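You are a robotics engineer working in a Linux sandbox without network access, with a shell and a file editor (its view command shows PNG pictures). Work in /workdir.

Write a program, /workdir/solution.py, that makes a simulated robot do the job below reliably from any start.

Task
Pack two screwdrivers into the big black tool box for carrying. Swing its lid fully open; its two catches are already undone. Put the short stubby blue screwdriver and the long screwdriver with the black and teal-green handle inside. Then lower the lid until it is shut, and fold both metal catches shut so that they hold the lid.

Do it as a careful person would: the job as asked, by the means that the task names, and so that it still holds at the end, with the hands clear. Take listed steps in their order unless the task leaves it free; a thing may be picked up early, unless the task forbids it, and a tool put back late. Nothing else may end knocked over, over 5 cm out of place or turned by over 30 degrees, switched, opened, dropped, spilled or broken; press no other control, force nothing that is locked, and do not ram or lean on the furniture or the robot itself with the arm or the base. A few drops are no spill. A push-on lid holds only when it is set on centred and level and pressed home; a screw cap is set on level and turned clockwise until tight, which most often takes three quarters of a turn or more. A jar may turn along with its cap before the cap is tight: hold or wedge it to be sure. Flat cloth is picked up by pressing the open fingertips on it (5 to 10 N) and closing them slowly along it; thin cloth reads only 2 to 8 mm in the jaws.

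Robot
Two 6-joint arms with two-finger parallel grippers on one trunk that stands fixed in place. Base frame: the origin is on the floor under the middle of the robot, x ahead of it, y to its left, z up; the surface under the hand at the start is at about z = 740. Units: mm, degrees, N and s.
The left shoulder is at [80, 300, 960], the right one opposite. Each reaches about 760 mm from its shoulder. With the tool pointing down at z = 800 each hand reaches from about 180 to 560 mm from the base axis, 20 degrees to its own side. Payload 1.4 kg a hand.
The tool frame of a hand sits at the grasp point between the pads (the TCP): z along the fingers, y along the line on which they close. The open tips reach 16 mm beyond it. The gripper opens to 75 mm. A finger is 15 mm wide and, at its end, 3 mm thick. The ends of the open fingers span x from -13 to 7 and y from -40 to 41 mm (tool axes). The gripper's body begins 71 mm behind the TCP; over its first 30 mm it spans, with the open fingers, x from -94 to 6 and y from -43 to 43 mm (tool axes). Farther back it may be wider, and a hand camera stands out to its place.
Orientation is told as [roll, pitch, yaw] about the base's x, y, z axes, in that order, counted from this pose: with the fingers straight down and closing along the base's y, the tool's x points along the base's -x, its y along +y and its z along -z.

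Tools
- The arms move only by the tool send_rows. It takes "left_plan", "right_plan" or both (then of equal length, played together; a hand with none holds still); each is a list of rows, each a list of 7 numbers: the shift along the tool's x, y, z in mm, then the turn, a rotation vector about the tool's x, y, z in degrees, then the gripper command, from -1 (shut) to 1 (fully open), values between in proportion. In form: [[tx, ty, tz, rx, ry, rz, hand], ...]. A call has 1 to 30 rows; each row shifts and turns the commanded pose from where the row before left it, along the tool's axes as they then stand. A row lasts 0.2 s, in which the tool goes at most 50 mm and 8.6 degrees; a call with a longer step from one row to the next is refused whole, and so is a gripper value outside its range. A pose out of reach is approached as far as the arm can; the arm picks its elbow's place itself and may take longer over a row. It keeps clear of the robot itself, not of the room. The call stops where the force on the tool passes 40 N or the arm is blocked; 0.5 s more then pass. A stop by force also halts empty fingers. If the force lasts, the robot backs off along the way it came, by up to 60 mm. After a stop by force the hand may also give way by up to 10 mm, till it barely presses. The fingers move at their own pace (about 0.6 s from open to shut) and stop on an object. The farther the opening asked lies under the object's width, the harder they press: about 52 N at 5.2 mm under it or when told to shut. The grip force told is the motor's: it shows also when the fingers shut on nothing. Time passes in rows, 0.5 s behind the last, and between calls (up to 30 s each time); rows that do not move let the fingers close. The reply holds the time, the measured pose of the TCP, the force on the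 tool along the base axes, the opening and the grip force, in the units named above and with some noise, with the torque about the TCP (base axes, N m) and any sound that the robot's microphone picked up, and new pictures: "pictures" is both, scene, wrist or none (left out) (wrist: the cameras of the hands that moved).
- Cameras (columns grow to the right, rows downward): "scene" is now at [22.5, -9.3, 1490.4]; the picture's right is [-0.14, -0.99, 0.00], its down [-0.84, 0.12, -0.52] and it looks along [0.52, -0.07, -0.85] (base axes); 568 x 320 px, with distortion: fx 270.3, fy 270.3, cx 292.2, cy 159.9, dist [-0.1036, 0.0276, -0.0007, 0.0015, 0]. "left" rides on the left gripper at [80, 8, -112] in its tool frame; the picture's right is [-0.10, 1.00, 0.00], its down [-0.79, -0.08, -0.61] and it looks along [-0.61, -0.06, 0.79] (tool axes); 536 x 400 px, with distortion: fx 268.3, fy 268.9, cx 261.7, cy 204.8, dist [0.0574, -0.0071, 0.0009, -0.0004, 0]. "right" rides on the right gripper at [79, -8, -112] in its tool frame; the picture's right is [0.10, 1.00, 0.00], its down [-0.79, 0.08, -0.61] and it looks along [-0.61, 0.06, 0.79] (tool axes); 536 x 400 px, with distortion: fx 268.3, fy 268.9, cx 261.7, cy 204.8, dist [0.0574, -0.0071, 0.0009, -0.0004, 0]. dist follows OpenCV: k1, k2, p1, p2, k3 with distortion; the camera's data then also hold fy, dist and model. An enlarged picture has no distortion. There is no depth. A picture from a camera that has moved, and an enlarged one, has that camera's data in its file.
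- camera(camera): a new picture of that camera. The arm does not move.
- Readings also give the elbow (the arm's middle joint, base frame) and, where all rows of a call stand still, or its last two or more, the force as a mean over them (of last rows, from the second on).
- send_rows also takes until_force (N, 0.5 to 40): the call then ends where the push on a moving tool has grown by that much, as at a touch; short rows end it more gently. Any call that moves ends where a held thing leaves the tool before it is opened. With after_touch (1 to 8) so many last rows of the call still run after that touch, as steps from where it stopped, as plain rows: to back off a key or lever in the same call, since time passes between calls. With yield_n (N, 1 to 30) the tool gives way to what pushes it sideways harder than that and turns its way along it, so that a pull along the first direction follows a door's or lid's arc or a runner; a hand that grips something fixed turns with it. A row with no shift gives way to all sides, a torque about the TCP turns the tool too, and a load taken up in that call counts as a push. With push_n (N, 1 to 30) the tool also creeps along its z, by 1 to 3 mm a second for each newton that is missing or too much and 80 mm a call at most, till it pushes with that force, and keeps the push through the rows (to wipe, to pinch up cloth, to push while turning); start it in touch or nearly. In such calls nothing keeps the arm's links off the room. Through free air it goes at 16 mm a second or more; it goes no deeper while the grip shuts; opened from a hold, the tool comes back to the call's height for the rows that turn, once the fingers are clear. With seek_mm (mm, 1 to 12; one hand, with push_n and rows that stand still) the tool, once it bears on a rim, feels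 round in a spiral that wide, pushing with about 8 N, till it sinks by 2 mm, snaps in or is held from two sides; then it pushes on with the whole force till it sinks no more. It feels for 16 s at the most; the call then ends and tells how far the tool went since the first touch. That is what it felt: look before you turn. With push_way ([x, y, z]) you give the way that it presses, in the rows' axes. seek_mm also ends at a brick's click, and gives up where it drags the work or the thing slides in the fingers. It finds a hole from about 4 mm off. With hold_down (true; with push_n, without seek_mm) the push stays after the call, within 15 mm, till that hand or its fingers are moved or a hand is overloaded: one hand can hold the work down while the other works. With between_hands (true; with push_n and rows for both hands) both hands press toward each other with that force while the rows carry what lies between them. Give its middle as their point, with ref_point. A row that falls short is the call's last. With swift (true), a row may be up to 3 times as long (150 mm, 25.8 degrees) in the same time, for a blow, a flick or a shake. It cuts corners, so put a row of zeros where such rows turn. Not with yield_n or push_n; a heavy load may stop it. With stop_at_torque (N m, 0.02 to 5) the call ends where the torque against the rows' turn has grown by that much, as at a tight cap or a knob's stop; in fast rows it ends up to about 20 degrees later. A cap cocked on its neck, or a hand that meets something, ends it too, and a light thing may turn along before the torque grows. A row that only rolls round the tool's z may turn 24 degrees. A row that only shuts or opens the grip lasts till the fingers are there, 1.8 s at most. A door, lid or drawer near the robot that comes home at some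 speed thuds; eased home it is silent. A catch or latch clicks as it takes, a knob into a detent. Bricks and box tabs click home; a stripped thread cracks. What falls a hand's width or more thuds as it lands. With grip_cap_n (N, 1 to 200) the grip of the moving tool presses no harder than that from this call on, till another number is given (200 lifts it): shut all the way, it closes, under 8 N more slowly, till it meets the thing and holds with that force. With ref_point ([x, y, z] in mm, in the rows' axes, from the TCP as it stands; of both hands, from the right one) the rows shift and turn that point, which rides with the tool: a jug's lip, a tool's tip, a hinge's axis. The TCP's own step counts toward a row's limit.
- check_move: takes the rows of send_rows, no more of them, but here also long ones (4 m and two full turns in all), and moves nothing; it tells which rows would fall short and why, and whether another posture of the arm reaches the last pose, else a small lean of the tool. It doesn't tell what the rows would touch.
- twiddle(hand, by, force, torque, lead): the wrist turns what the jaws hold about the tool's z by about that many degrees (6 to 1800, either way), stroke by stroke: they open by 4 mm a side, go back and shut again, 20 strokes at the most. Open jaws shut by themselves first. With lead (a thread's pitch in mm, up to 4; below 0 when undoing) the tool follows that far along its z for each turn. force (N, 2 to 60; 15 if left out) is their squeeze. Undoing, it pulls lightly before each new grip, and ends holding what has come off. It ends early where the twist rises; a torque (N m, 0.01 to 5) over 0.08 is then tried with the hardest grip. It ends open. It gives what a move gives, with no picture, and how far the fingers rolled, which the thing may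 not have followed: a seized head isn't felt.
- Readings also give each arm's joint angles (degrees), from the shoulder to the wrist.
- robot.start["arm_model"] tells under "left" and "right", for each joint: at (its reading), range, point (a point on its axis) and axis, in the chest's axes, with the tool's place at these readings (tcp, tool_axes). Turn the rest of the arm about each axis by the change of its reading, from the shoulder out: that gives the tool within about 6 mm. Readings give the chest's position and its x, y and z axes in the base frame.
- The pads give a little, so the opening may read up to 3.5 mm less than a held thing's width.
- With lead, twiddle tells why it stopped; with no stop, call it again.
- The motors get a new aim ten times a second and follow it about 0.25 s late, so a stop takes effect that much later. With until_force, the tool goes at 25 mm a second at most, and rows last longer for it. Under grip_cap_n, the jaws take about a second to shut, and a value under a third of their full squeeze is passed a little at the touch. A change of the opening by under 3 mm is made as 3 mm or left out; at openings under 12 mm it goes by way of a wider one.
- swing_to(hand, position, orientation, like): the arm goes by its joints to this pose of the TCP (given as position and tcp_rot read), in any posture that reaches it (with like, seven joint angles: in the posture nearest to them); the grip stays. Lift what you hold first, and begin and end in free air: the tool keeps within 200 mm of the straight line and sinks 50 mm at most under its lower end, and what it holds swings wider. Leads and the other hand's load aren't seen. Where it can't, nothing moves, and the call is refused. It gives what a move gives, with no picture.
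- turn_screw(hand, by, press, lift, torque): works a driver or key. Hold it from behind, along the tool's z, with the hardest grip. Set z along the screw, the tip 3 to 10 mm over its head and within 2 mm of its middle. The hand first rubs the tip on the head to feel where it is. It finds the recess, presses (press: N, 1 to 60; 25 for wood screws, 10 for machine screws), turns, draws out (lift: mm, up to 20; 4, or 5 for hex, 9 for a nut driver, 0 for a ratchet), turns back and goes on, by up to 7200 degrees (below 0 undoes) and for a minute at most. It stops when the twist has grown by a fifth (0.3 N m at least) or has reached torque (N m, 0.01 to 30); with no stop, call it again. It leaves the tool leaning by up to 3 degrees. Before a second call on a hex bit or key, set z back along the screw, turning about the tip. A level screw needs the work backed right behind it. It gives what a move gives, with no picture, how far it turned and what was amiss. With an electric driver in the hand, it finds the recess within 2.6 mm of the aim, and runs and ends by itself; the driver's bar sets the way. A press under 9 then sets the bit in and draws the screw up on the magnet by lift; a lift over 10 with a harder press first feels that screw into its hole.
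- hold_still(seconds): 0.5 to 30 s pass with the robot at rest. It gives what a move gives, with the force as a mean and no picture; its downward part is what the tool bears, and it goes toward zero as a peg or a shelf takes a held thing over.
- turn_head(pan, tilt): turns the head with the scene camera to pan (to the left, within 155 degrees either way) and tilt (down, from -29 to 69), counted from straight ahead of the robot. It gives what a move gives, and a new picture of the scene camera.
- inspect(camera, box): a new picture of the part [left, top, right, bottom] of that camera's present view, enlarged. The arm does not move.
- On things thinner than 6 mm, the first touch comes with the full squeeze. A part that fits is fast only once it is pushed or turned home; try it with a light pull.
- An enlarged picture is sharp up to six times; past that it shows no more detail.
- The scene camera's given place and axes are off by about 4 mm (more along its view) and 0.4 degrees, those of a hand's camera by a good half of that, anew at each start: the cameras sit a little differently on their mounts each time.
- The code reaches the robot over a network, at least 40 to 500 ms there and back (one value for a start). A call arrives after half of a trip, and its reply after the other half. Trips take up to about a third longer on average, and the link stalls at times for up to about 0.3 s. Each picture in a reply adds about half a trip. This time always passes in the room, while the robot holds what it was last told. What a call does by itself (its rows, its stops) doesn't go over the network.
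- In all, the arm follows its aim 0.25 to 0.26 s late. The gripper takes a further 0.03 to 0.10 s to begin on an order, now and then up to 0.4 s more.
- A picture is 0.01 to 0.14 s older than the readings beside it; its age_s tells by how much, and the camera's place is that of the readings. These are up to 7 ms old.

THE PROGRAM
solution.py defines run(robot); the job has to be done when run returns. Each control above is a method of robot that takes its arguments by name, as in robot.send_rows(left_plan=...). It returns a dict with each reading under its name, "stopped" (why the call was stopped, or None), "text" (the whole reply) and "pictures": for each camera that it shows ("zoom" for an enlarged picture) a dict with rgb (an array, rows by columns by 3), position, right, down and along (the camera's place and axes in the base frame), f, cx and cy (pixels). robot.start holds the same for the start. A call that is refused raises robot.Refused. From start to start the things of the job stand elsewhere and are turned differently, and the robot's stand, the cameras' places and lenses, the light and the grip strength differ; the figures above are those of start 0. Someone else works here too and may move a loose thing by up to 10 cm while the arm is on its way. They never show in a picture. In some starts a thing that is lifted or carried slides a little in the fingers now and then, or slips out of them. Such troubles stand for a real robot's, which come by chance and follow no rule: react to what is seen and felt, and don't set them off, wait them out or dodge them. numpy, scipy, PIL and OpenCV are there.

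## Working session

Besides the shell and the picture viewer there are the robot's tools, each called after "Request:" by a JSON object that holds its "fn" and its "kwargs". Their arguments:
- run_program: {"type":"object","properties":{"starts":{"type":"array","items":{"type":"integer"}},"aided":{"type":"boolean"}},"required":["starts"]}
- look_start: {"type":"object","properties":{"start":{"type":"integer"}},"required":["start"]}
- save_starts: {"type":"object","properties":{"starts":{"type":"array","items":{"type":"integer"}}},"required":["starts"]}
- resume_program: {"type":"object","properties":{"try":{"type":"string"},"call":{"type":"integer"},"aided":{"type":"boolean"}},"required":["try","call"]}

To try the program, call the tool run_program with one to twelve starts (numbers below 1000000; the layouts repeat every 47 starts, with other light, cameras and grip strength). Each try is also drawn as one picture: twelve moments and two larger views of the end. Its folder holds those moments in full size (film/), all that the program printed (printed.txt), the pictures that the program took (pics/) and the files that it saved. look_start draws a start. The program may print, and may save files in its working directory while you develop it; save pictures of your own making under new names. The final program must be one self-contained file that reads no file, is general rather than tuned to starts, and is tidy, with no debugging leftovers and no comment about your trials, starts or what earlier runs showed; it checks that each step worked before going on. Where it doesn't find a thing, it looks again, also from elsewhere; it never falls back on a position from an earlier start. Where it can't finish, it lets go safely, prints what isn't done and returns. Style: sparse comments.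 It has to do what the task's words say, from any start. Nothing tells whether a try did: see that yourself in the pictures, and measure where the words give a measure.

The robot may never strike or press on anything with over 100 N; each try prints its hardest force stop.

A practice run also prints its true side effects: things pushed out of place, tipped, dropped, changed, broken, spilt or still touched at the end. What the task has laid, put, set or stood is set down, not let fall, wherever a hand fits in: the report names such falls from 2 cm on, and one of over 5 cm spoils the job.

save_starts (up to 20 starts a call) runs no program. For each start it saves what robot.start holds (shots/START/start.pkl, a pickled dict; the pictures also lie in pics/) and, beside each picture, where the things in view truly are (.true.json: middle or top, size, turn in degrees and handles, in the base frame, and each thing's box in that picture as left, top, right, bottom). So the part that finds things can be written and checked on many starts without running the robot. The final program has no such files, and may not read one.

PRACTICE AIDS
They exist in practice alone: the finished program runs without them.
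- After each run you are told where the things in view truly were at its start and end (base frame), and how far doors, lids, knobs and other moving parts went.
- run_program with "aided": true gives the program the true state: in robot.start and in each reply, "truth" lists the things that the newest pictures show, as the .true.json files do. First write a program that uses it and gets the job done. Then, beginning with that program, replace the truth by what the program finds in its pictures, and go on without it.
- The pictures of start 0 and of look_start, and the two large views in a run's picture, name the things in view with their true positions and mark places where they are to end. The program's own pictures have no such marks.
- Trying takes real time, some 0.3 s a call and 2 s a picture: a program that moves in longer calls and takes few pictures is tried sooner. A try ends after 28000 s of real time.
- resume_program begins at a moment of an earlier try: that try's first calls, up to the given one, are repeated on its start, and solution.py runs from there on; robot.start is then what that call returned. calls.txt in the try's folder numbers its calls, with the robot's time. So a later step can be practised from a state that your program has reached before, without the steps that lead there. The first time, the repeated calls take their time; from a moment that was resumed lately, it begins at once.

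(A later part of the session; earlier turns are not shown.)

Request:
{"fn": "run_program", "kwargs": {"starts": [120,122,123,124,125,127,128,129], "aided": true}}

```text
start 120: the program ran to its end; ended at 340 s after 136 calls; force stops 0; side effects: none; picture: runs/049_start120/film.png
truly, at the start (base frame, mm): tool box lid middle [542.0, 80.0, 896.0], turned to -0.0 degrees (shut 0.0, open 105.0); stubby screwdriver middle [560.0, -90.0, 755.0], turned 90.0 degrees; tool box middle [542.0, 85.0, 801.0], turned -1.0 degrees; screwdriver middle [426.0, -177.0, 756.0], turned 94.0 degrees; tool box left catch middle [431.0, -41.0, 835.0], turned to 60.0 degrees (shut 0.0, open 60.0); tool box right catch middle [651.0, -43.0, 835.0], turned to 60.0 degrees (shut 0.0, open 60.0); washer bag middle [398.0, -260.0, 748.0]; washer middle [390.0, -225.0, 741.0], turned 90.0 degrees; washer middle [401.0, -237.0, 741.0], turned 90.0 degrees; fan connector middle [452.0, -285.0, 743.0], turned 173.0 degrees; fan lead middle [483.0, -222.0, 742.0]; dusting brush middle [355.0, 370.0, 748.0], turned -178.0 degrees; warranty leaflet middle [335.0, -101.0, 740.0], its own corners [[381.0, -163.0, 740.0], [378.0, -38.0, 740.0], [288.0, -40.0, 740.0], [291.0, -165.0, 741.0]], 100% lying open; case fan rotor middle [542.0, -257.0, 753.0], turned to -0.0 degrees (shut 0.0, open 360.0); case fan middle [542.0, -257.0, 752.0], turned 118.0 degrees; drive dock middle [556.0, 400.0, 773.0], turned 90.0 degrees
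truly, at the end (base frame, mm): tool box lid middle [549.0, 78.0, 896.0], turned to -0.0 degrees (shut 0.0, open 105.0); tool box middle [549.0, 83.0, 801.0], turned 0.0 degrees; tool box left catch middle [439.0, -26.0, 854.0], turned to 0.0 degrees (shut 0.0, open 60.0); tool box right catch middle [659.0, -27.0, 854.0], turned to 0.0 degrees (shut 0.0, open 60.0); central radiator screw middle [410.0, -358.0, 989.0], turned to 720.0 degrees (shut 720.0, open 0.0); spray bottle trigger middle [338.0, 591.0, 965.0], turned to -0.0 degrees (shut 0.0, open 20.0); sponge middle [320.0, 470.0, 756.0]; dusting brush middle [355.0, 370.0, 748.0], turned -178.0 degrees; washer bag middle [398.0, -260.0, 748.0]; washer middle [390.0, -225.0, 741.0], turned 90.0 degrees; spray bottle middle [325.0, 625.0, 875.0], turned 110.0 degrees; warranty leaflet middle [340.0, -111.0, 740.0], its own corners [[386.0, -173.0, 740.0], [385.0, -48.0, 741.0], [295.0, -49.0, 740.0], [296.0, -174.0, 740.0]], 100% lying open; computer middle [429.0, -486.0, 922.0], turned 85.0 degrees; fan connector middle [452.0, -285.0, 743.0], turned 173.0 degrees; supply switch middle [271.0, -474.0, 800.0], turned to -10.0 degrees (shut -10.0, open 10.0); fan lead middle [483.0, -222.0, 742.0]
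truly, parts that move: tool box lid turns from 0 (shut) to 105 (open) degrees: -0 at the start, -0 to 105 on the way, -0 at the end; tool box left catch turns from 0 (shut) to 60 (open) degrees: 60 at the start, 0 to 60 on the way, 0 at the end; tool box right catch turns from 0 (shut) to 60 (open) degrees: 60 at the start, 0 to 60 on the way, 0 at the end; case fan rotor turns from 0 (shut) to 360 (open) degrees: -0 at the start, -0 to -0 on the way, -0 at the end; central radiator screw turns from 720 (shut) to 0 (open) degrees: 720 at the start, 720 to 720 on the way, 720 at the end; dock switch turns from -10 (shut) to 10 (open) degrees: -10 at the start, -10 to -10 on the way, -10 at the end; speed dial turns from 0 (shut) to 270 (open) degrees: 0 at the start, 0 to 0 on the way, 0 at the end; tester switch turns from -10 (shut) to 10 (open) degrees: -10 at the start, -10 to -10 on the way, -10 at the end
Both screwdrivers are in the box, its lid is shut and both catches have clicked.

start 122: the program ran to its end; ended at 397 s after 136 calls; force stops 0; side effects: none; picture: runs/049_start122/film.png
truly, at the start (base frame, mm): tool box lid middle [576.0, 47.0, 896.0], turned to -0.0 degrees (shut 0.0, open 105.0); stubby screwdriver middle [610.0, -140.0, 755.0], turned 90.0 degrees; tool box middle [576.0, 52.0, 801.0], turned -3.0 degrees; screwdriver middle [476.0, -227.0, 756.0], turned 94.0 degrees; tool box left catch middle [460.0, -69.0, 835.0], turned to 60.0 degrees (shut 0.0, open 60.0); tool box right catch middle [680.0, -80.0, 835.0], turned to 60.0 degrees (shut 0.0, open 60.0); washer bag middle [448.0, -310.0, 748.0]; dusting brush middle [405.0, 320.0, 748.0], turned -178.0 degrees; washer middle [440.0, -275.0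, 741.0], turned 90.0 degrees; washer middle [451.0, -287.0, 741.0], turned 90.0 degrees; fan connector middle [502.0, -335.0, 743.0], turned 173.0 degrees; sponge middle [370.0, 420.0, 756.0]; fan lead middle [533.0, -272.0, 742.0]; warranty leaflet middle [385.0, -151.0, 740.0], its own corners [[431.0, -213.0, 740.0], [428.0, -88.0, 740.0], [338.0, -90.0, 740.0], [341.0, -215.0, 741.0]], 100% lying open; computer middle [479.0, -536.0, 922.0], turned 85.0 degrees; case fan rotor middle [592.0, -307.0, 753.0], turned to -0.0 degrees (shut 0.0, open 360.0)
truly, at the end (base frame, mm): tool box lid middle [584.0, 47.0, 896.0], turned to -0.0 degrees (shut 0.0, open 105.0); tool box middle [584.0, 52.0, 801.0], turned -1.0 degrees; tool box left catch middle [472.0, -55.0, 854.0], turned to 0.0 degrees (shut 0.0, open 60.0); tool box right catch middle [692.0, -59.0, 854.0], turned to 0.0 degrees (shut 0.0, open 60.0); central radiator screw middle [460.0, -408.0, 989.0], turned to 720.0 degrees (shut 720.0, open 0.0); sponge middle [370.0, 420.0, 756.0]; washer bag middle [448.0, -310.0, 748.0]; dusting brush middle [405.0, 320.0, 748.0], turned -178.0 degrees; washer middle [440.0, -275.0, 741.0], turned 90.0 degrees; warranty leaflet middle [383.0, -164.0, 740.0], its own corners [[432.0, -224.0, 740.0], [425.0, -99.0, 741.0], [335.0, -104.0, 740.0], [342.0, -229.0, 740.0]], 100% lying open; supply switch middle [321.0, -524.0, 800.0], turned to -10.0 degrees (shut -10.0, open 10.0); computer middle [479.0, -536.0, 922.0], turned 85.0 degrees; fan connector middle [502.0, -335.0, 743.0], turned 173.0 degrees; spray bottle middle [375.0, 575.0, 875.0], turned 110.0 degrees; fan lead middle [533.0, -272.0, 742.0]; case fan rotor middle [592.0, -307.0, 753.0], turned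 to -0.0 degrees (shut 0.0, open 360.0)
truly, parts that move: tool box lid turns from 0 (shut) to 105 (open) degrees: -0 at the start, -0 to 105 on the way, -0 at the end; tool box left catch turns from 0 (shut) to 60 (open) degrees: 60 at the start, 0 to 60 on the way, 0 at the end; tool box right catch turns from 0 (shut) to 60 (open) degrees: 60 at the start, 0 to 60 on the way, 0 at the end; case fan rotor turns from 0 (shut) to 360 (open) degrees: -0 at the start, -0 to -0 on the way, -0 at the end; central radiator screw turns from 720 (shut) to 0 (open) degrees: 720 at the start, 720 to 720 on the way, 720 at the end; speed dial turns from 0 (shut) to 270 (open) degrees: 0 at the start, 0 to 0 on the way, 0 at the end; tester switch turns from -10 (shut) to 10 (open) degrees: -10 at the start, -10 to -10 on the way, -10 at the end; dock switch turns from -10 (shut) to 10 (open) degrees: -10 at the start, -10 to -10 on the way, -10 at the end
Both screwdrivers are in the box, its lid is shut and both catches have clicked.

start 123: the program ran to its end; ended at 451 s after 136 calls; force stops 0; side effects: fan tester was pushed out of place; fan connector was pushed out of place; fan was pushed out of place; tool box was pushed out of place; chip tray was pushed out of place; leaflet was pushed out of place; picture: runs/049_start123/film.png
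truly, at the start (base frame, mm): tool box lid middle [592.0, 95.0, 896.0], turned to -0.0 degrees (shut 0.0, open 105.0); stubby screwdriver middle [560.0, -140.0, 755.0], turned 90.0 degrees; tool box middle [592.0, 100.0, 801.0], turned 0.0 degrees; screwdriver middle [426.0, -227.0, 756.0], turned 94.0 degrees; tool box left catch middle [482.0, -27.0, 835.0], turned to 60.0 degrees (shut 0.0, open 60.0); tool box right catch middle [702.0, -27.0, 835.0], turned to 60.0 degrees (shut 0.0, open 60.0); washer bag middle [398.0, -310.0, 748.0]; washer middle [401.0, -287.0, 741.0], turned 90.0 degrees; washer middle [390.0, -275.0, 741.0], turned 90.0 degrees; dusting brush middle [355.0, 320.0, 748.0], turned -178.0 degrees; fan connector middle [452.0, -335.0, 743.0], turned 173.0 degrees; fan lead middle [483.0, -272.0, 742.0]; sponge middle [320.0, 420.0, 756.0]; case fan rotor middle [542.0, -307.0, 753.0], turned to -0.0 degrees (shut 0.0, open 360.0); case fan middle [542.0, -307.0, 752.0], turned 118.0 degrees; drive dock middle [556.0, 350.0, 773.0], turned 90.0 degrees
truly, at the end (base frame, mm): tool box lid middle [496.0, -159.0, 896.0], turned to -0.0 degrees (shut 0.0, open 105.0); stubby screwdriver middle [580.0, -277.0, 755.0], turned 104.0 degrees; tool box middle [495.0, -154.0, 802.0], turned 13.0 degrees; screwdriver middle [456.0, -332.0, 756.0], turned 104.0 degrees; tool box left catch middle [417.0, -304.0, 835.0], turned to 60.0 degrees (shut 0.0, open 60.0); tool box right catch middle [632.0, -253.0, 835.0], turned to 60.0 degrees (shut 0.0, open 60.0); dusting brush middle [355.0, 320.0, 748.0], turned -178.0 degrees; spray bottle trigger middle [338.0, 541.0, 965.0], turned to -0.0 degrees (shut 0.0, open 20.0); sponge middle [320.0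, 420.0, 756.0]; warranty leaflet middle [259.0, -229.0, 739.0], its own corners [[336.0, -229.0, 740.0], [234.0, -156.0, 740.0], [183.0, -229.0, 733.0], [284.0, -302.0, 741.0]], 100% lying open; supply switch middle [272.0, -524.0, 800.0], turned to -10.0 degrees (shut -10.0, open 10.0); spray bottle middle [325.0, 575.0, 875.0], turned 110.0 degrees; washer bag middle [408.0, -379.0, 745.0]; computer middle [430.0, -537.0, 922.0], turned 85.0 degrees; drive dock middle [556.0, 350.0, 773.0], turned 90.0 degrees; dock cord middle [474.0, 487.0, 746.0]
truly, parts that move: tool box lid turns from 0 (shut) to 105 (open) degrees: -0 at the start, -0 to 4.2 on the way, -0 at the end; tool box left catch turns from 0 (shut) to 60 (open) degrees: 60 at the start, 59.9 to 60 on the way, 60 at the end; tool box right catch turns from 0 (shut) to 60 (open) degrees: 60 at the start, 60 to 60 on the way, 60 at the end; case fan rotor turns from 0 (shut) to 360 (open) degrees: -0 at the start, -3.4 to 2.2 on the way, 2.2 at the end; central radiator screw turns from 720 (shut) to 0 (open) degrees: 720 at the start, 720 to 720 on the way, 720 at the end; dock switch turns from -10 (shut) to 10 (open) degrees: -10 at the start, -10 to -10 on the way, -10 at the end; speed dial turns from 0 (shut) to 270 (open) degrees: 0 at the start, 0 to 0 on the way, 0 at the end; supply switch turns from -10 (shut) to 10 (open) degrees: -10 at the start, -10 to -10 on the way, -10 at the end
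Hitch: the lid stands at 0 degrees.
Hitch: the lid stands at 0 degrees.
Hitch: the lid stands at 0 degrees.
Hitch: the right arm was stopped on its way.
Hitch: the lid stands at 0 degrees.
Hitch: the right arm was stopped on its way.
Hitch: the right arm was stopped on its way.
Hitch: the lid stands at 0 degrees.
Not done: opening the lid; packing the stubby screwdriver; packing the long screwdriver; shutting the lid; folding the near catch; folding the far catch; leaving the box in its place; drawing the hands back.

start 124: the program ran to its end; ended at 362 s after 141 calls; force stops 0; side effects: none; picture: runs/049_start124/film.png
truly, at the start (base frame, mm): tool box lid middle [629.0, 41.0, 896.0], turned to -0.0 degrees (shut 0.0, open 105.0); stubby screwdriver middle [660.0, -190.0, 755.0], turned 90.0 degrees; tool box middle [629.0, 36.0, 801.0], turned -177.0 degrees; screwdriver middle [526.0, -277.0, 756.0], turned 94.0 degrees; tool box left catch middle [732.0, 169.0, 835.0], turned to 60.0 degrees (shut 0.0, open 60.0); tool box right catch middle [513.0, 157.0, 835.0], turned to 60.0 degrees (shut 0.0, open 60.0); dusting brush middle [455.0, 270.0, 748.0], turned -178.0 degrees; sponge middle [420.0, 370.0, 756.0]; washer middle [490.0, -325.0, 741.0], turned 90.0 degrees; warranty leaflet middle [435.0, -201.0, 740.0], its own corners [[481.0, -263.0, 740.0], [478.0, -138.0, 740.0], [388.0, -140.0, 740.0], [391.0, -265.0, 741.0]], 100% lying open; washer bag middle [498.0, -360.0, 748.0]; washer middle [501.0, -337.0, 741.0], turned 90.0 degrees; fan connector middle [552.0, -385.0, 743.0], turned 173.0 degrees; fan lead middle [583.0, -322.0, 742.0]; spray bottle middle [425.0, 525.0, 875.0], turned 110.0 degrees; dock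 cord middle [574.0, 437.0, 746.0]
truly, at the end (base frame, mm): tool box lid middle [629.0, 43.0, 896.0], turned to -0.0 degrees (shut 0.0, open 105.0); tool box middle [629.0, 38.0, 801.0], turned -177.0 degrees; tool box left catch middle [734.0, 152.0, 854.0], turned to 0.0 degrees (shut 0.0, open 60.0); tool box right catch middle [514.0, 141.0, 854.0], turned to 0.0 degrees (shut 0.0, open 60.0); sponge middle [420.0, 370.0, 756.0]; dusting brush middle [455.0, 270.0, 748.0], turned -178.0 degrees; spray bottle middle [425.0, 525.0, 875.0], turned 110.0 degrees; warranty leaflet middle [448.0, -210.0, 740.0], its own corners [[494.0, -271.0, 740.0], [491.0, -146.0, 741.0], [401.0, -148.0, 740.0], [404.0, -273.0, 740.0]], 100% lying open; washer bag middle [498.0, -360.0, 748.0]; supply switch middle [371.0, -574.0, 800.0], turned to -10.0 degrees (shut -10.0, open 10.0); computer middle [529.0, -586.0, 922.0], turned 85.0 degrees; fan connector middle [552.0, -385.0, 743.0], turned 173.0 degrees; fan lead middle [583.0, -322.0, 742.0]; memory module middle [521.0, -603.0, 869.0], turned 85.0 degrees; dock cord middle [574.0, 437.0, 746.0]; case fan rotor middle [642.0, -357.0, 753.0], turned to -0.0 degrees (shut 0.0, open 360.0)
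truly, parts that move: tool box lid turns from 0 (shut) to 105 (open) degrees: -0 at the start, -0 to 105 on the way, -0 at the end; tool box left catch turns from 0 (shut) to 60 (open) degrees: 60 at the start, 0 to 60 on the way, 0 at the end; tool box right catch turns from 0 (shut) to 60 (open) degrees: 60 at the start, 0 to 60 on the way, 0 at the end; case fan rotor turns from 0 (shut) to 360 (open) degrees: -0 at the start, -0 to -0 on the way, -0 at the end; speed dial turns from 0 (shut) to 270 (open) degrees: 0 at the start, 0 to 0 on the way, 0 at the end; tester switch turns from -10 (shut) to 10 (open) degrees: -10 at the start, -10 to -10 on the way, -10 at the end; dock switch turns from -10 (shut) to 10 (open) degrees: -10 at the start, -10 to -10 on the way, -10 at the end; spray bottle trigger turns from 0 (shut) to 20 (open) degrees: -0 at the start, -0 to -0 on the way, -0 at the end
Both screwdrivers are in the box, its lid is shut and both catches have clicked.

start 125: the program ran to its end; ended at 343 s after 133 calls; force stops 0; side effects: none; picture: runs/049_start125/film.png
truly, at the start (base frame, mm): tool box lid middle [612.0, 6.0, 896.0], turned to -0.0 degrees (shut 0.0, open 105.0); stubby screwdriver middle [660.0, -190.0, 755.0], turned 90.0 degrees; tool box middle [613.0, 1.0, 801.0], turned -174.0 degrees; screwdriver middle [526.0, -277.0, 756.0], turned 94.0 degrees; tool box left catch middle [710.0, 138.0, 835.0], turned to 60.0 degrees (shut 0.0, open 60.0); tool box right catch middle [491.0, 116.0, 835.0], turned to 60.0 degrees (shut 0.0, open 60.0); sponge middle [420.0, 370.0, 756.0]; dusting brush middle [455.0, 270.0, 748.0], turned -178.0 degrees; washer middle [490.0, -325.0, 741.0], turned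 90.0 degrees; washer bag middle [498.0, -360.0, 748.0]; warranty leaflet middle [435.0, -201.0, 740.0], its own corners [[481.0, -263.0, 740.0], [478.0, -138.0, 740.0], [388.0, -140.0, 740.0], [391.0, -265.0, 741.0]], 100% lying open; washer middle [501.0, -337.0, 741.0], turned 90.0 degrees; spray bottle trigger middle [438.0, 491.0, 965.0], turned to -0.0 degrees (shut 0.0, open 20.0); fan connector middle [552.0, -385.0, 743.0], turned 173.0 degrees; spray bottle middle [425.0, 525.0, 875.0], turned 110.0 degrees; fan lead middle [583.0, -322.0, 742.0]
truly, at the end (base frame, mm): tool box lid middle [616.0, 9.0, 896.0], turned to -0.0 degrees (shut 0.0, open 105.0); tool box middle [616.0, 4.0, 801.0], turned -175.0 degrees; tool box left catch middle [716.0, 123.0, 854.0], turned to 0.0 degrees (shut 0.0, open 60.0); tool box right catch middle [496.0, 103.0, 854.0], turned to 0.0 degrees (shut 0.0, open 60.0); sponge middle [420.0, 370.0, 756.0]; central radiator screw middle [510.0, -458.0, 989.0], turned to 720.0 degrees (shut 720.0, open 0.0); dusting brush middle [455.0, 270.0, 748.0], turned -178.0 degrees; spray bottle middle [425.0, 525.0, 875.0], turned 110.0 degrees; warranty leaflet middle [437.0, -212.0, 740.0], its own corners [[485.0, -272.0, 740.0], [478.0, -147.0, 741.0], [388.0, -152.0, 740.0], [395.0, -277.0, 740.0]], 100% lying open; washer bag middle [498.0, -360.0, 748.0]; supply switch middle [371.0, -574.0, 800.0], turned to -10.0 degrees (shut -10.0, open 10.0); computer middle [529.0, -586.0, 922.0], turned 85.0 degrees; fan connector middle [552.0, -385.0, 743.0], turned 173.0 degrees; fan lead middle [583.0, -322.0, 742.0]; dock cord middle [574.0, 437.0, 746.0]; drive dock middle [656.0, 300.0, 773.0], turned 90.0 degrees
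truly, parts that move: tool box lid turns from 0 (shut) to 105 (open) degrees: -0 at the start, -0 to 105 on the way, -0 at the end; tool box left catch turns from 0 (shut) to 60 (open) degrees: 60 at the start, 0 to 60 on the way, 0 at the end; tool box right catch turns from 0 (shut) to 60 (open) degrees: 60 at the start, 0 to 60 on the way, 0 at the end; spray bottle trigger turns from 0 (shut) to 20 (open) degrees: -0 at the start, -0 to -0 on the way, -0 at the end; speed dial turns from 0 (shut) to 270 (open) degrees: 0 at the start, 0 to 0 on the way, 0 at the end; case fan rotor turns from 0 (shut) to 360 (open) degrees: -0 at the start, -0 to -0 on the way, -0 at the end; tester switch turns from -10 (shut) to 10 (open) degrees: -10 at the start, -10 to -10 on the way, -10 at the end; dock switch turns from -10 (shut) to 10 (open) degrees: -10 at the start, -10 to -10 on the way, -10 at the end
Both screwdrivers are in the box, its lid is shut and both catches have clicked.

start 127: the program ran to its end; ended at 390 s after 130 calls; force stops 0; side effects: none; picture: runs/049_start127/film.png
truly, at the start (base frame, mm): tool box lid middle [540.0, 74.0, 896.0], turned to -0.0 degrees (shut 0.0, open 105.0); stubby screwdriver middle [560.0, -90.0, 755.0], turned 90.0 degrees; tool box middle [540.0, 79.0, 801.0], turned -5.0 degrees; screwdriver middle [426.0, -177.0, 756.0], turned 94.0 degrees; tool box left catch middle [420.0, -39.0, 835.0], turned to 60.0 degrees (shut 0.0, open 60.0); tool box right catch middle [639.0, -57.0, 835.0], turned to 60.0 degrees (shut 0.0, open 60.0); washer bag middle [398.0, -260.0, 748.0]; washer middle [390.0, -225.0, 741.0], turned 90.0 degrees; washer middle [401.0, -237.0, 741.0], turned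 90.0 degrees; dusting brush middle [355.0, 370.0, 748.0], turned -178.0 degrees; fan connector middle [452.0, -285.0, 743.0], turned 173.0 degrees; fan lead middle [483.0, -222.0, 742.0]; warranty leaflet middle [335.0, -101.0, 740.0], its own corners [[381.0, -163.0, 740.0], [378.0, -38.0, 740.0], [288.0, -40.0, 740.0], [291.0, -165.0, 741.0]], 100% lying open; case fan rotor middle [542.0, -257.0, 753.0], turned to -0.0 degrees (shut 0.0, open 360.0); case fan middle [542.0, -257.0, 752.0], turned 118.0 degrees; drive dock middle [556.0, 400.0, 773.0], turned 90.0 degrees
truly, at the end (base frame, mm): tool box lid middle [543.0, 73.0, 896.0], turned to -0.0 degrees (shut 0.0, open 105.0); tool box middle [543.0, 78.0, 801.0], turned -4.0 degrees; tool box left catch middle [426.0, -24.0, 854.0], turned to 0.0 degrees (shut 0.0, open 60.0); tool box right catch middle [645.0, -39.0, 854.0], turned to 0.0 degrees (shut 0.0, open 60.0); central radiator screw middle [410.0, -358.0, 989.0], turned to 720.0 degrees (shut 720.0, open 0.0); washer bag middle [398.0, -260.0, 748.0]; washer middle [390.0, -225.0, 741.0], turned 90.0 degrees; dusting brush middle [355.0, 370.0, 748.0], turned -178.0 degrees; warranty leaflet middle [334.0, -101.0, 740.0], its own corners [[381.0, -163.0, 740.0], [378.0, -38.0, 741.0], [288.0, -40.0, 740.0], [291.0, -165.0, 740.0]], 100% lying open; computer middle [429.0, -486.0, 922.0], turned 85.0 degrees; fan connector middle [452.0, -285.0, 743.0], turned 173.0 degrees; sponge middle [320.0, 470.0, 756.0]; supply switch middle [271.0, -474.0, 800.0], turned to -10.0 degrees (shut -10.0, open 10.0); fan lead middle [483.0, -222.0, 742.0]; memory module middle [421.0, -503.0, 869.0], turned 85.0 degrees; case fan rotor middle [542.0, -257.0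, 753.0], turned to -0.0 degrees (shut 0.0, open 360.0)
truly, parts that move: tool box lid turns from 0 (shut) to 105 (open) degrees: -0 at the start, -0 to 105 on the way, -0 at the end; tool box left catch turns from 0 (shut) to 60 (open) degrees: 60 at the start, 0 to 60 on the way, 0 at the end; tool box right catch turns from 0 (shut) to 60 (open) degrees: 60 at the start, 0 to 60 on the way, 0 at the end; case fan rotor turns from 0 (shut) to 360 (open) degrees: -0 at the start, -0 to -0 on the way, -0 at the end; central radiator screw turns from 720 (shut) to 0 (open) degrees: 720 at the start, 720 to 720 on the way, 720 at the end; dock switch turns from -10 (shut) to 10 (open) degrees: -10 at the start, -10 to -10 on the way, -10 at the end; speed dial turns from 0 (shut) to 270 (open) degrees: 0 at the start, 0 to 0 on the way, 0 at the end; tester switch turns from -10 (shut) to 10 (open) degrees: -10 at the start, -10 to -10 on the way, -10 at the end
Both screwdrivers are in the box, its lid is shut and both catches have clicked.

start 128: the program ran to its end; ended at 394 s after 132 calls; force stops 0; side effects: none; picture: runs/049_start128/film.png
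truly, at the start (base frame, mm): tool box lid middle [561.0, 123.0, 896.0], turned to -0.0 degrees (shut 0.0, open 105.0); stubby screwdriver middle [610.0, -90.0, 755.0], turned 90.0 degrees; tool box middle [561.0, 128.0, 801.0], turned 4.0 degrees; screwdriver middle [476.0, -177.0, 756.0], turned 94.0 degrees; tool box left catch middle [461.0, -7.0, 835.0], turned to 60.0 degrees (shut 0.0, open 60.0); tool box right catch middle [680.0, 9.0, 835.0], turned to 60.0 degrees (shut 0.0, open 60.0); fan connector middle [502.0, -285.0, 743.0], turned 173.0 degrees; washer bag middle [448.0, -260.0, 748.0]; dusting brush middle [405.0, 370.0, 748.0], turned -178.0 degrees; washer middle [451.0, -237.0, 741.0], turned 90.0 degrees; fan lead middle [533.0, -222.0, 742.0]; case fan rotor middle [592.0, -257.0, 753.0], turned to -0.0 degrees (shut 0.0, open 360.0); case fan middle [592.0, -257.0, 752.0], turned 118.0 degrees; washer middle [440.0, -225.0, 741.0], turned 90.0 degrees; computer middle [479.0, -486.0, 922.0], turned 85.0 degrees; sponge middle [370.0, 470.0, 756.0]
truly, at the end (base frame, mm): tool box lid middle [566.0, 122.0, 896.0], turned to -0.0 degrees (shut 0.0, open 105.0); tool box middle [565.0, 127.0, 801.0], turned 4.0 degrees; tool box left catch middle [463.0, 11.0, 854.0], turned to 0.0 degrees (shut 0.0, open 60.0); tool box right catch middle [682.0, 26.0, 854.0], turned to 0.0 degrees (shut 0.0, open 60.0); central radiator screw middle [460.0, -358.0, 989.0], turned to 720.0 degrees (shut 720.0, open 0.0); washer bag middle [448.0, -260.0, 748.0]; sponge middle [370.0, 470.0, 756.0]; warranty leaflet middle [387.0, -111.0, 740.0], its own corners [[435.0, -171.0, 740.0], [429.0, -46.0, 741.0], [339.0, -51.0, 740.0], [345.0, -175.0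, 740.0]], 100% lying open; spray bottle trigger middle [388.0, 591.0, 965.0], turned to -0.0 degrees (shut 0.0, open 20.0); dusting brush middle [405.0, 370.0, 748.0], turned -178.0 degrees; supply switch middle [321.0, -474.0, 800.0], turned to -10.0 degrees (shut -10.0, open 10.0); computer middle [479.0, -486.0, 922.0], turned 85.0 degrees; fan connector middle [502.0, -285.0, 743.0], turned 173.0 degrees; spray bottle middle [375.0, 625.0, 875.0], turned 110.0 degrees; fan lead middle [533.0, -222.0, 742.0]; case fan rotor middle [592.0, -257.0, 753.0], turned to -0.0 degrees (shut 0.0, open 360.0)
truly, parts that move: tool box lid turns from 0 (shut) to 105 (open) degrees: -0 at the start, -0 to 105 on the way, -0 at the end; tool box left catch turns from 0 (shut) to 60 (open) degrees: 60 at the start, 0 to 60 on the way, 0 at the end; tool box right catch turns from 0 (shut) to 60 (open) degrees: 60 at the start, 0 to 60 on the way, 0 at the end; case fan rotor turns from 0 (shut) to 360 (open) degrees: -0 at the start, -0 to -0 on the way, -0 at the end; central radiator screw turns from 720 (shut) to 0 (open) degrees: 720 at the start, 720 to 720 on the way, 720 at the end; dock switch turns from -10 (shut) to 10 (open) degrees: -10 at the start, -10 to -10 on the way, -10 at the end; speed dial turns from 0 (shut) to 270 (open) degrees: 0 at the start, 0 to 0 on the way, 0 at the end; tester switch turns from -10 (shut) to 10 (open) degrees: -10 at the start, -10 to -10 on the way, -10 at the end
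Both screwdrivers are in the box, its lid is shut and both catches have clicked.

start 129: the program ran to its end; ended at 553 s after 211 calls; force stops 1, the hardest at 40 N; side effects: tool box was pushed out of place; picture: runs/049_start129/film.png
truly, at the start (base frame, mm): tool box lid middle [586.0, 71.0, 896.0], turned to -0.0 degrees (shut 0.0, open 105.0); stubby screwdriver middle [610.0, -90.0, 755.0], turned 90.0 degrees; tool box middle [586.0, 66.0, 801.0], turned -179.0 degrees; screwdriver middle [476.0, -177.0, 756.0], turned 94.0 degrees; tool box left catch middle [695.0, 194.0, 835.0], turned to 60.0 degrees (shut 0.0, open 60.0); tool box right catch middle [475.0, 192.0, 835.0], turned to 60.0 degrees (shut 0.0, open 60.0); fan connector middle [502.0, -285.0, 743.0], turned 173.0 degrees; washer bag middle [448.0, -260.0, 748.0]; washer middle [451.0, -237.0, 741.0], turned 90.0 degrees; dusting brush middle [405.0, 370.0, 748.0], turned -178.0 degrees; fan lead middle [533.0, -222.0, 742.0]; case fan rotor middle [592.0, -257.0, 753.0], turned to -0.0 degrees (shut 0.0, open 360.0); case fan middle [592.0, -257.0, 752.0], turned 118.0 degrees; washer middle [440.0, -225.0, 741.0], turned 90.0 degrees; computer middle [479.0, -486.0, 922.0], turned 85.0 degrees; sponge middle [370.0, 470.0, 756.0]
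truly, at the end (base frame, mm): tool box lid middle [544.0, 120.0, 896.0], turned to -0.0 degrees (shut 0.0, open 105.0); tool box middle [546.0, 115.0, 801.0], turned -163.0 degrees; tool box left catch middle [620.0, 251.0, 854.0], turned to 0.0 degrees (shut 0.0, open 60.0); tool box right catch middle [409.0, 188.0, 854.0], turned to 0.0 degrees (shut 0.0, open 60.0); central radiator screw middle [460.0, -358.0, 989.0], turned to 720.0 degrees (shut 720.0, open 0.0); dusting brush middle [405.0, 370.0, 748.0], turned -178.0 degrees; sponge middle [370.0, 470.0, 756.0]; washer bag middle [448.0, -260.0, 748.0]; warranty leaflet middle [396.0, -113.0, 740.0], its own corners [[437.0, -178.0, 740.0], [445.0, -53.0, 741.0], [355.0, -47.0, 740.0], [347.0, -172.0, 740.0]], 100% lying open; supply switch middle [321.0, -474.0, 800.0], turned to -10.0 degrees (shut -10.0, open 10.0); computer middle [479.0, -486.0, 922.0], turned 85.0 degrees; fan connector middle [502.0, -285.0, 743.0], turned 173.0 degrees; fan lead middle [533.0, -222.0, 742.0]; spray bottle middle [375.0, 625.0, 875.0], turned 110.0 degrees; drive dock middle [606.0, 400.0, 773.0], turned 90.0 degrees; case fan rotor middle [592.0, -257.0, 753.0], turned to -0.0 degrees (shut 0.0, open 360.0)
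truly, parts that move: tool box lid turns from 0 (shut) to 105 (open) degrees: -0 at the start, -0 to 105 on the way, -0 at the end; tool box left catch turns from 0 (shut) to 60 (open) degrees: 60 at the start, 0 to 60 on the way, 0 at the end; tool box right catch turns from 0 (shut) to 60 (open) degrees: 60 at the start, 0 to 60 on the way, 0 at the end; case fan rotor turns from 0 (shut) to 360 (open) degrees: -0 at the start, -0 to -0 on the way, -0 at the end; central radiator screw turns from 720 (shut) to 0 (open) degrees: 720 at the start, 720 to 720 on the way, 720 at the end; speed dial turns from 0 (shut) to 270 (open) degrees: 0 at the start, 0 to 0 on the way, 0 at the end; tester switch turns from -10 (shut) to 10 (open) degrees: -10 at the start, -10 to -10 on the way, -10 at the end; supply switch turns from -10 (shut) to 10 (open) degrees: -10 at the start, -10 to -10 on the way, -10 at the end
Hitch: the catch does not click.
Hitch: the left hand lost its hold.
Both screwdrivers are in the box, its lid is shut and both catches have clicked.
```

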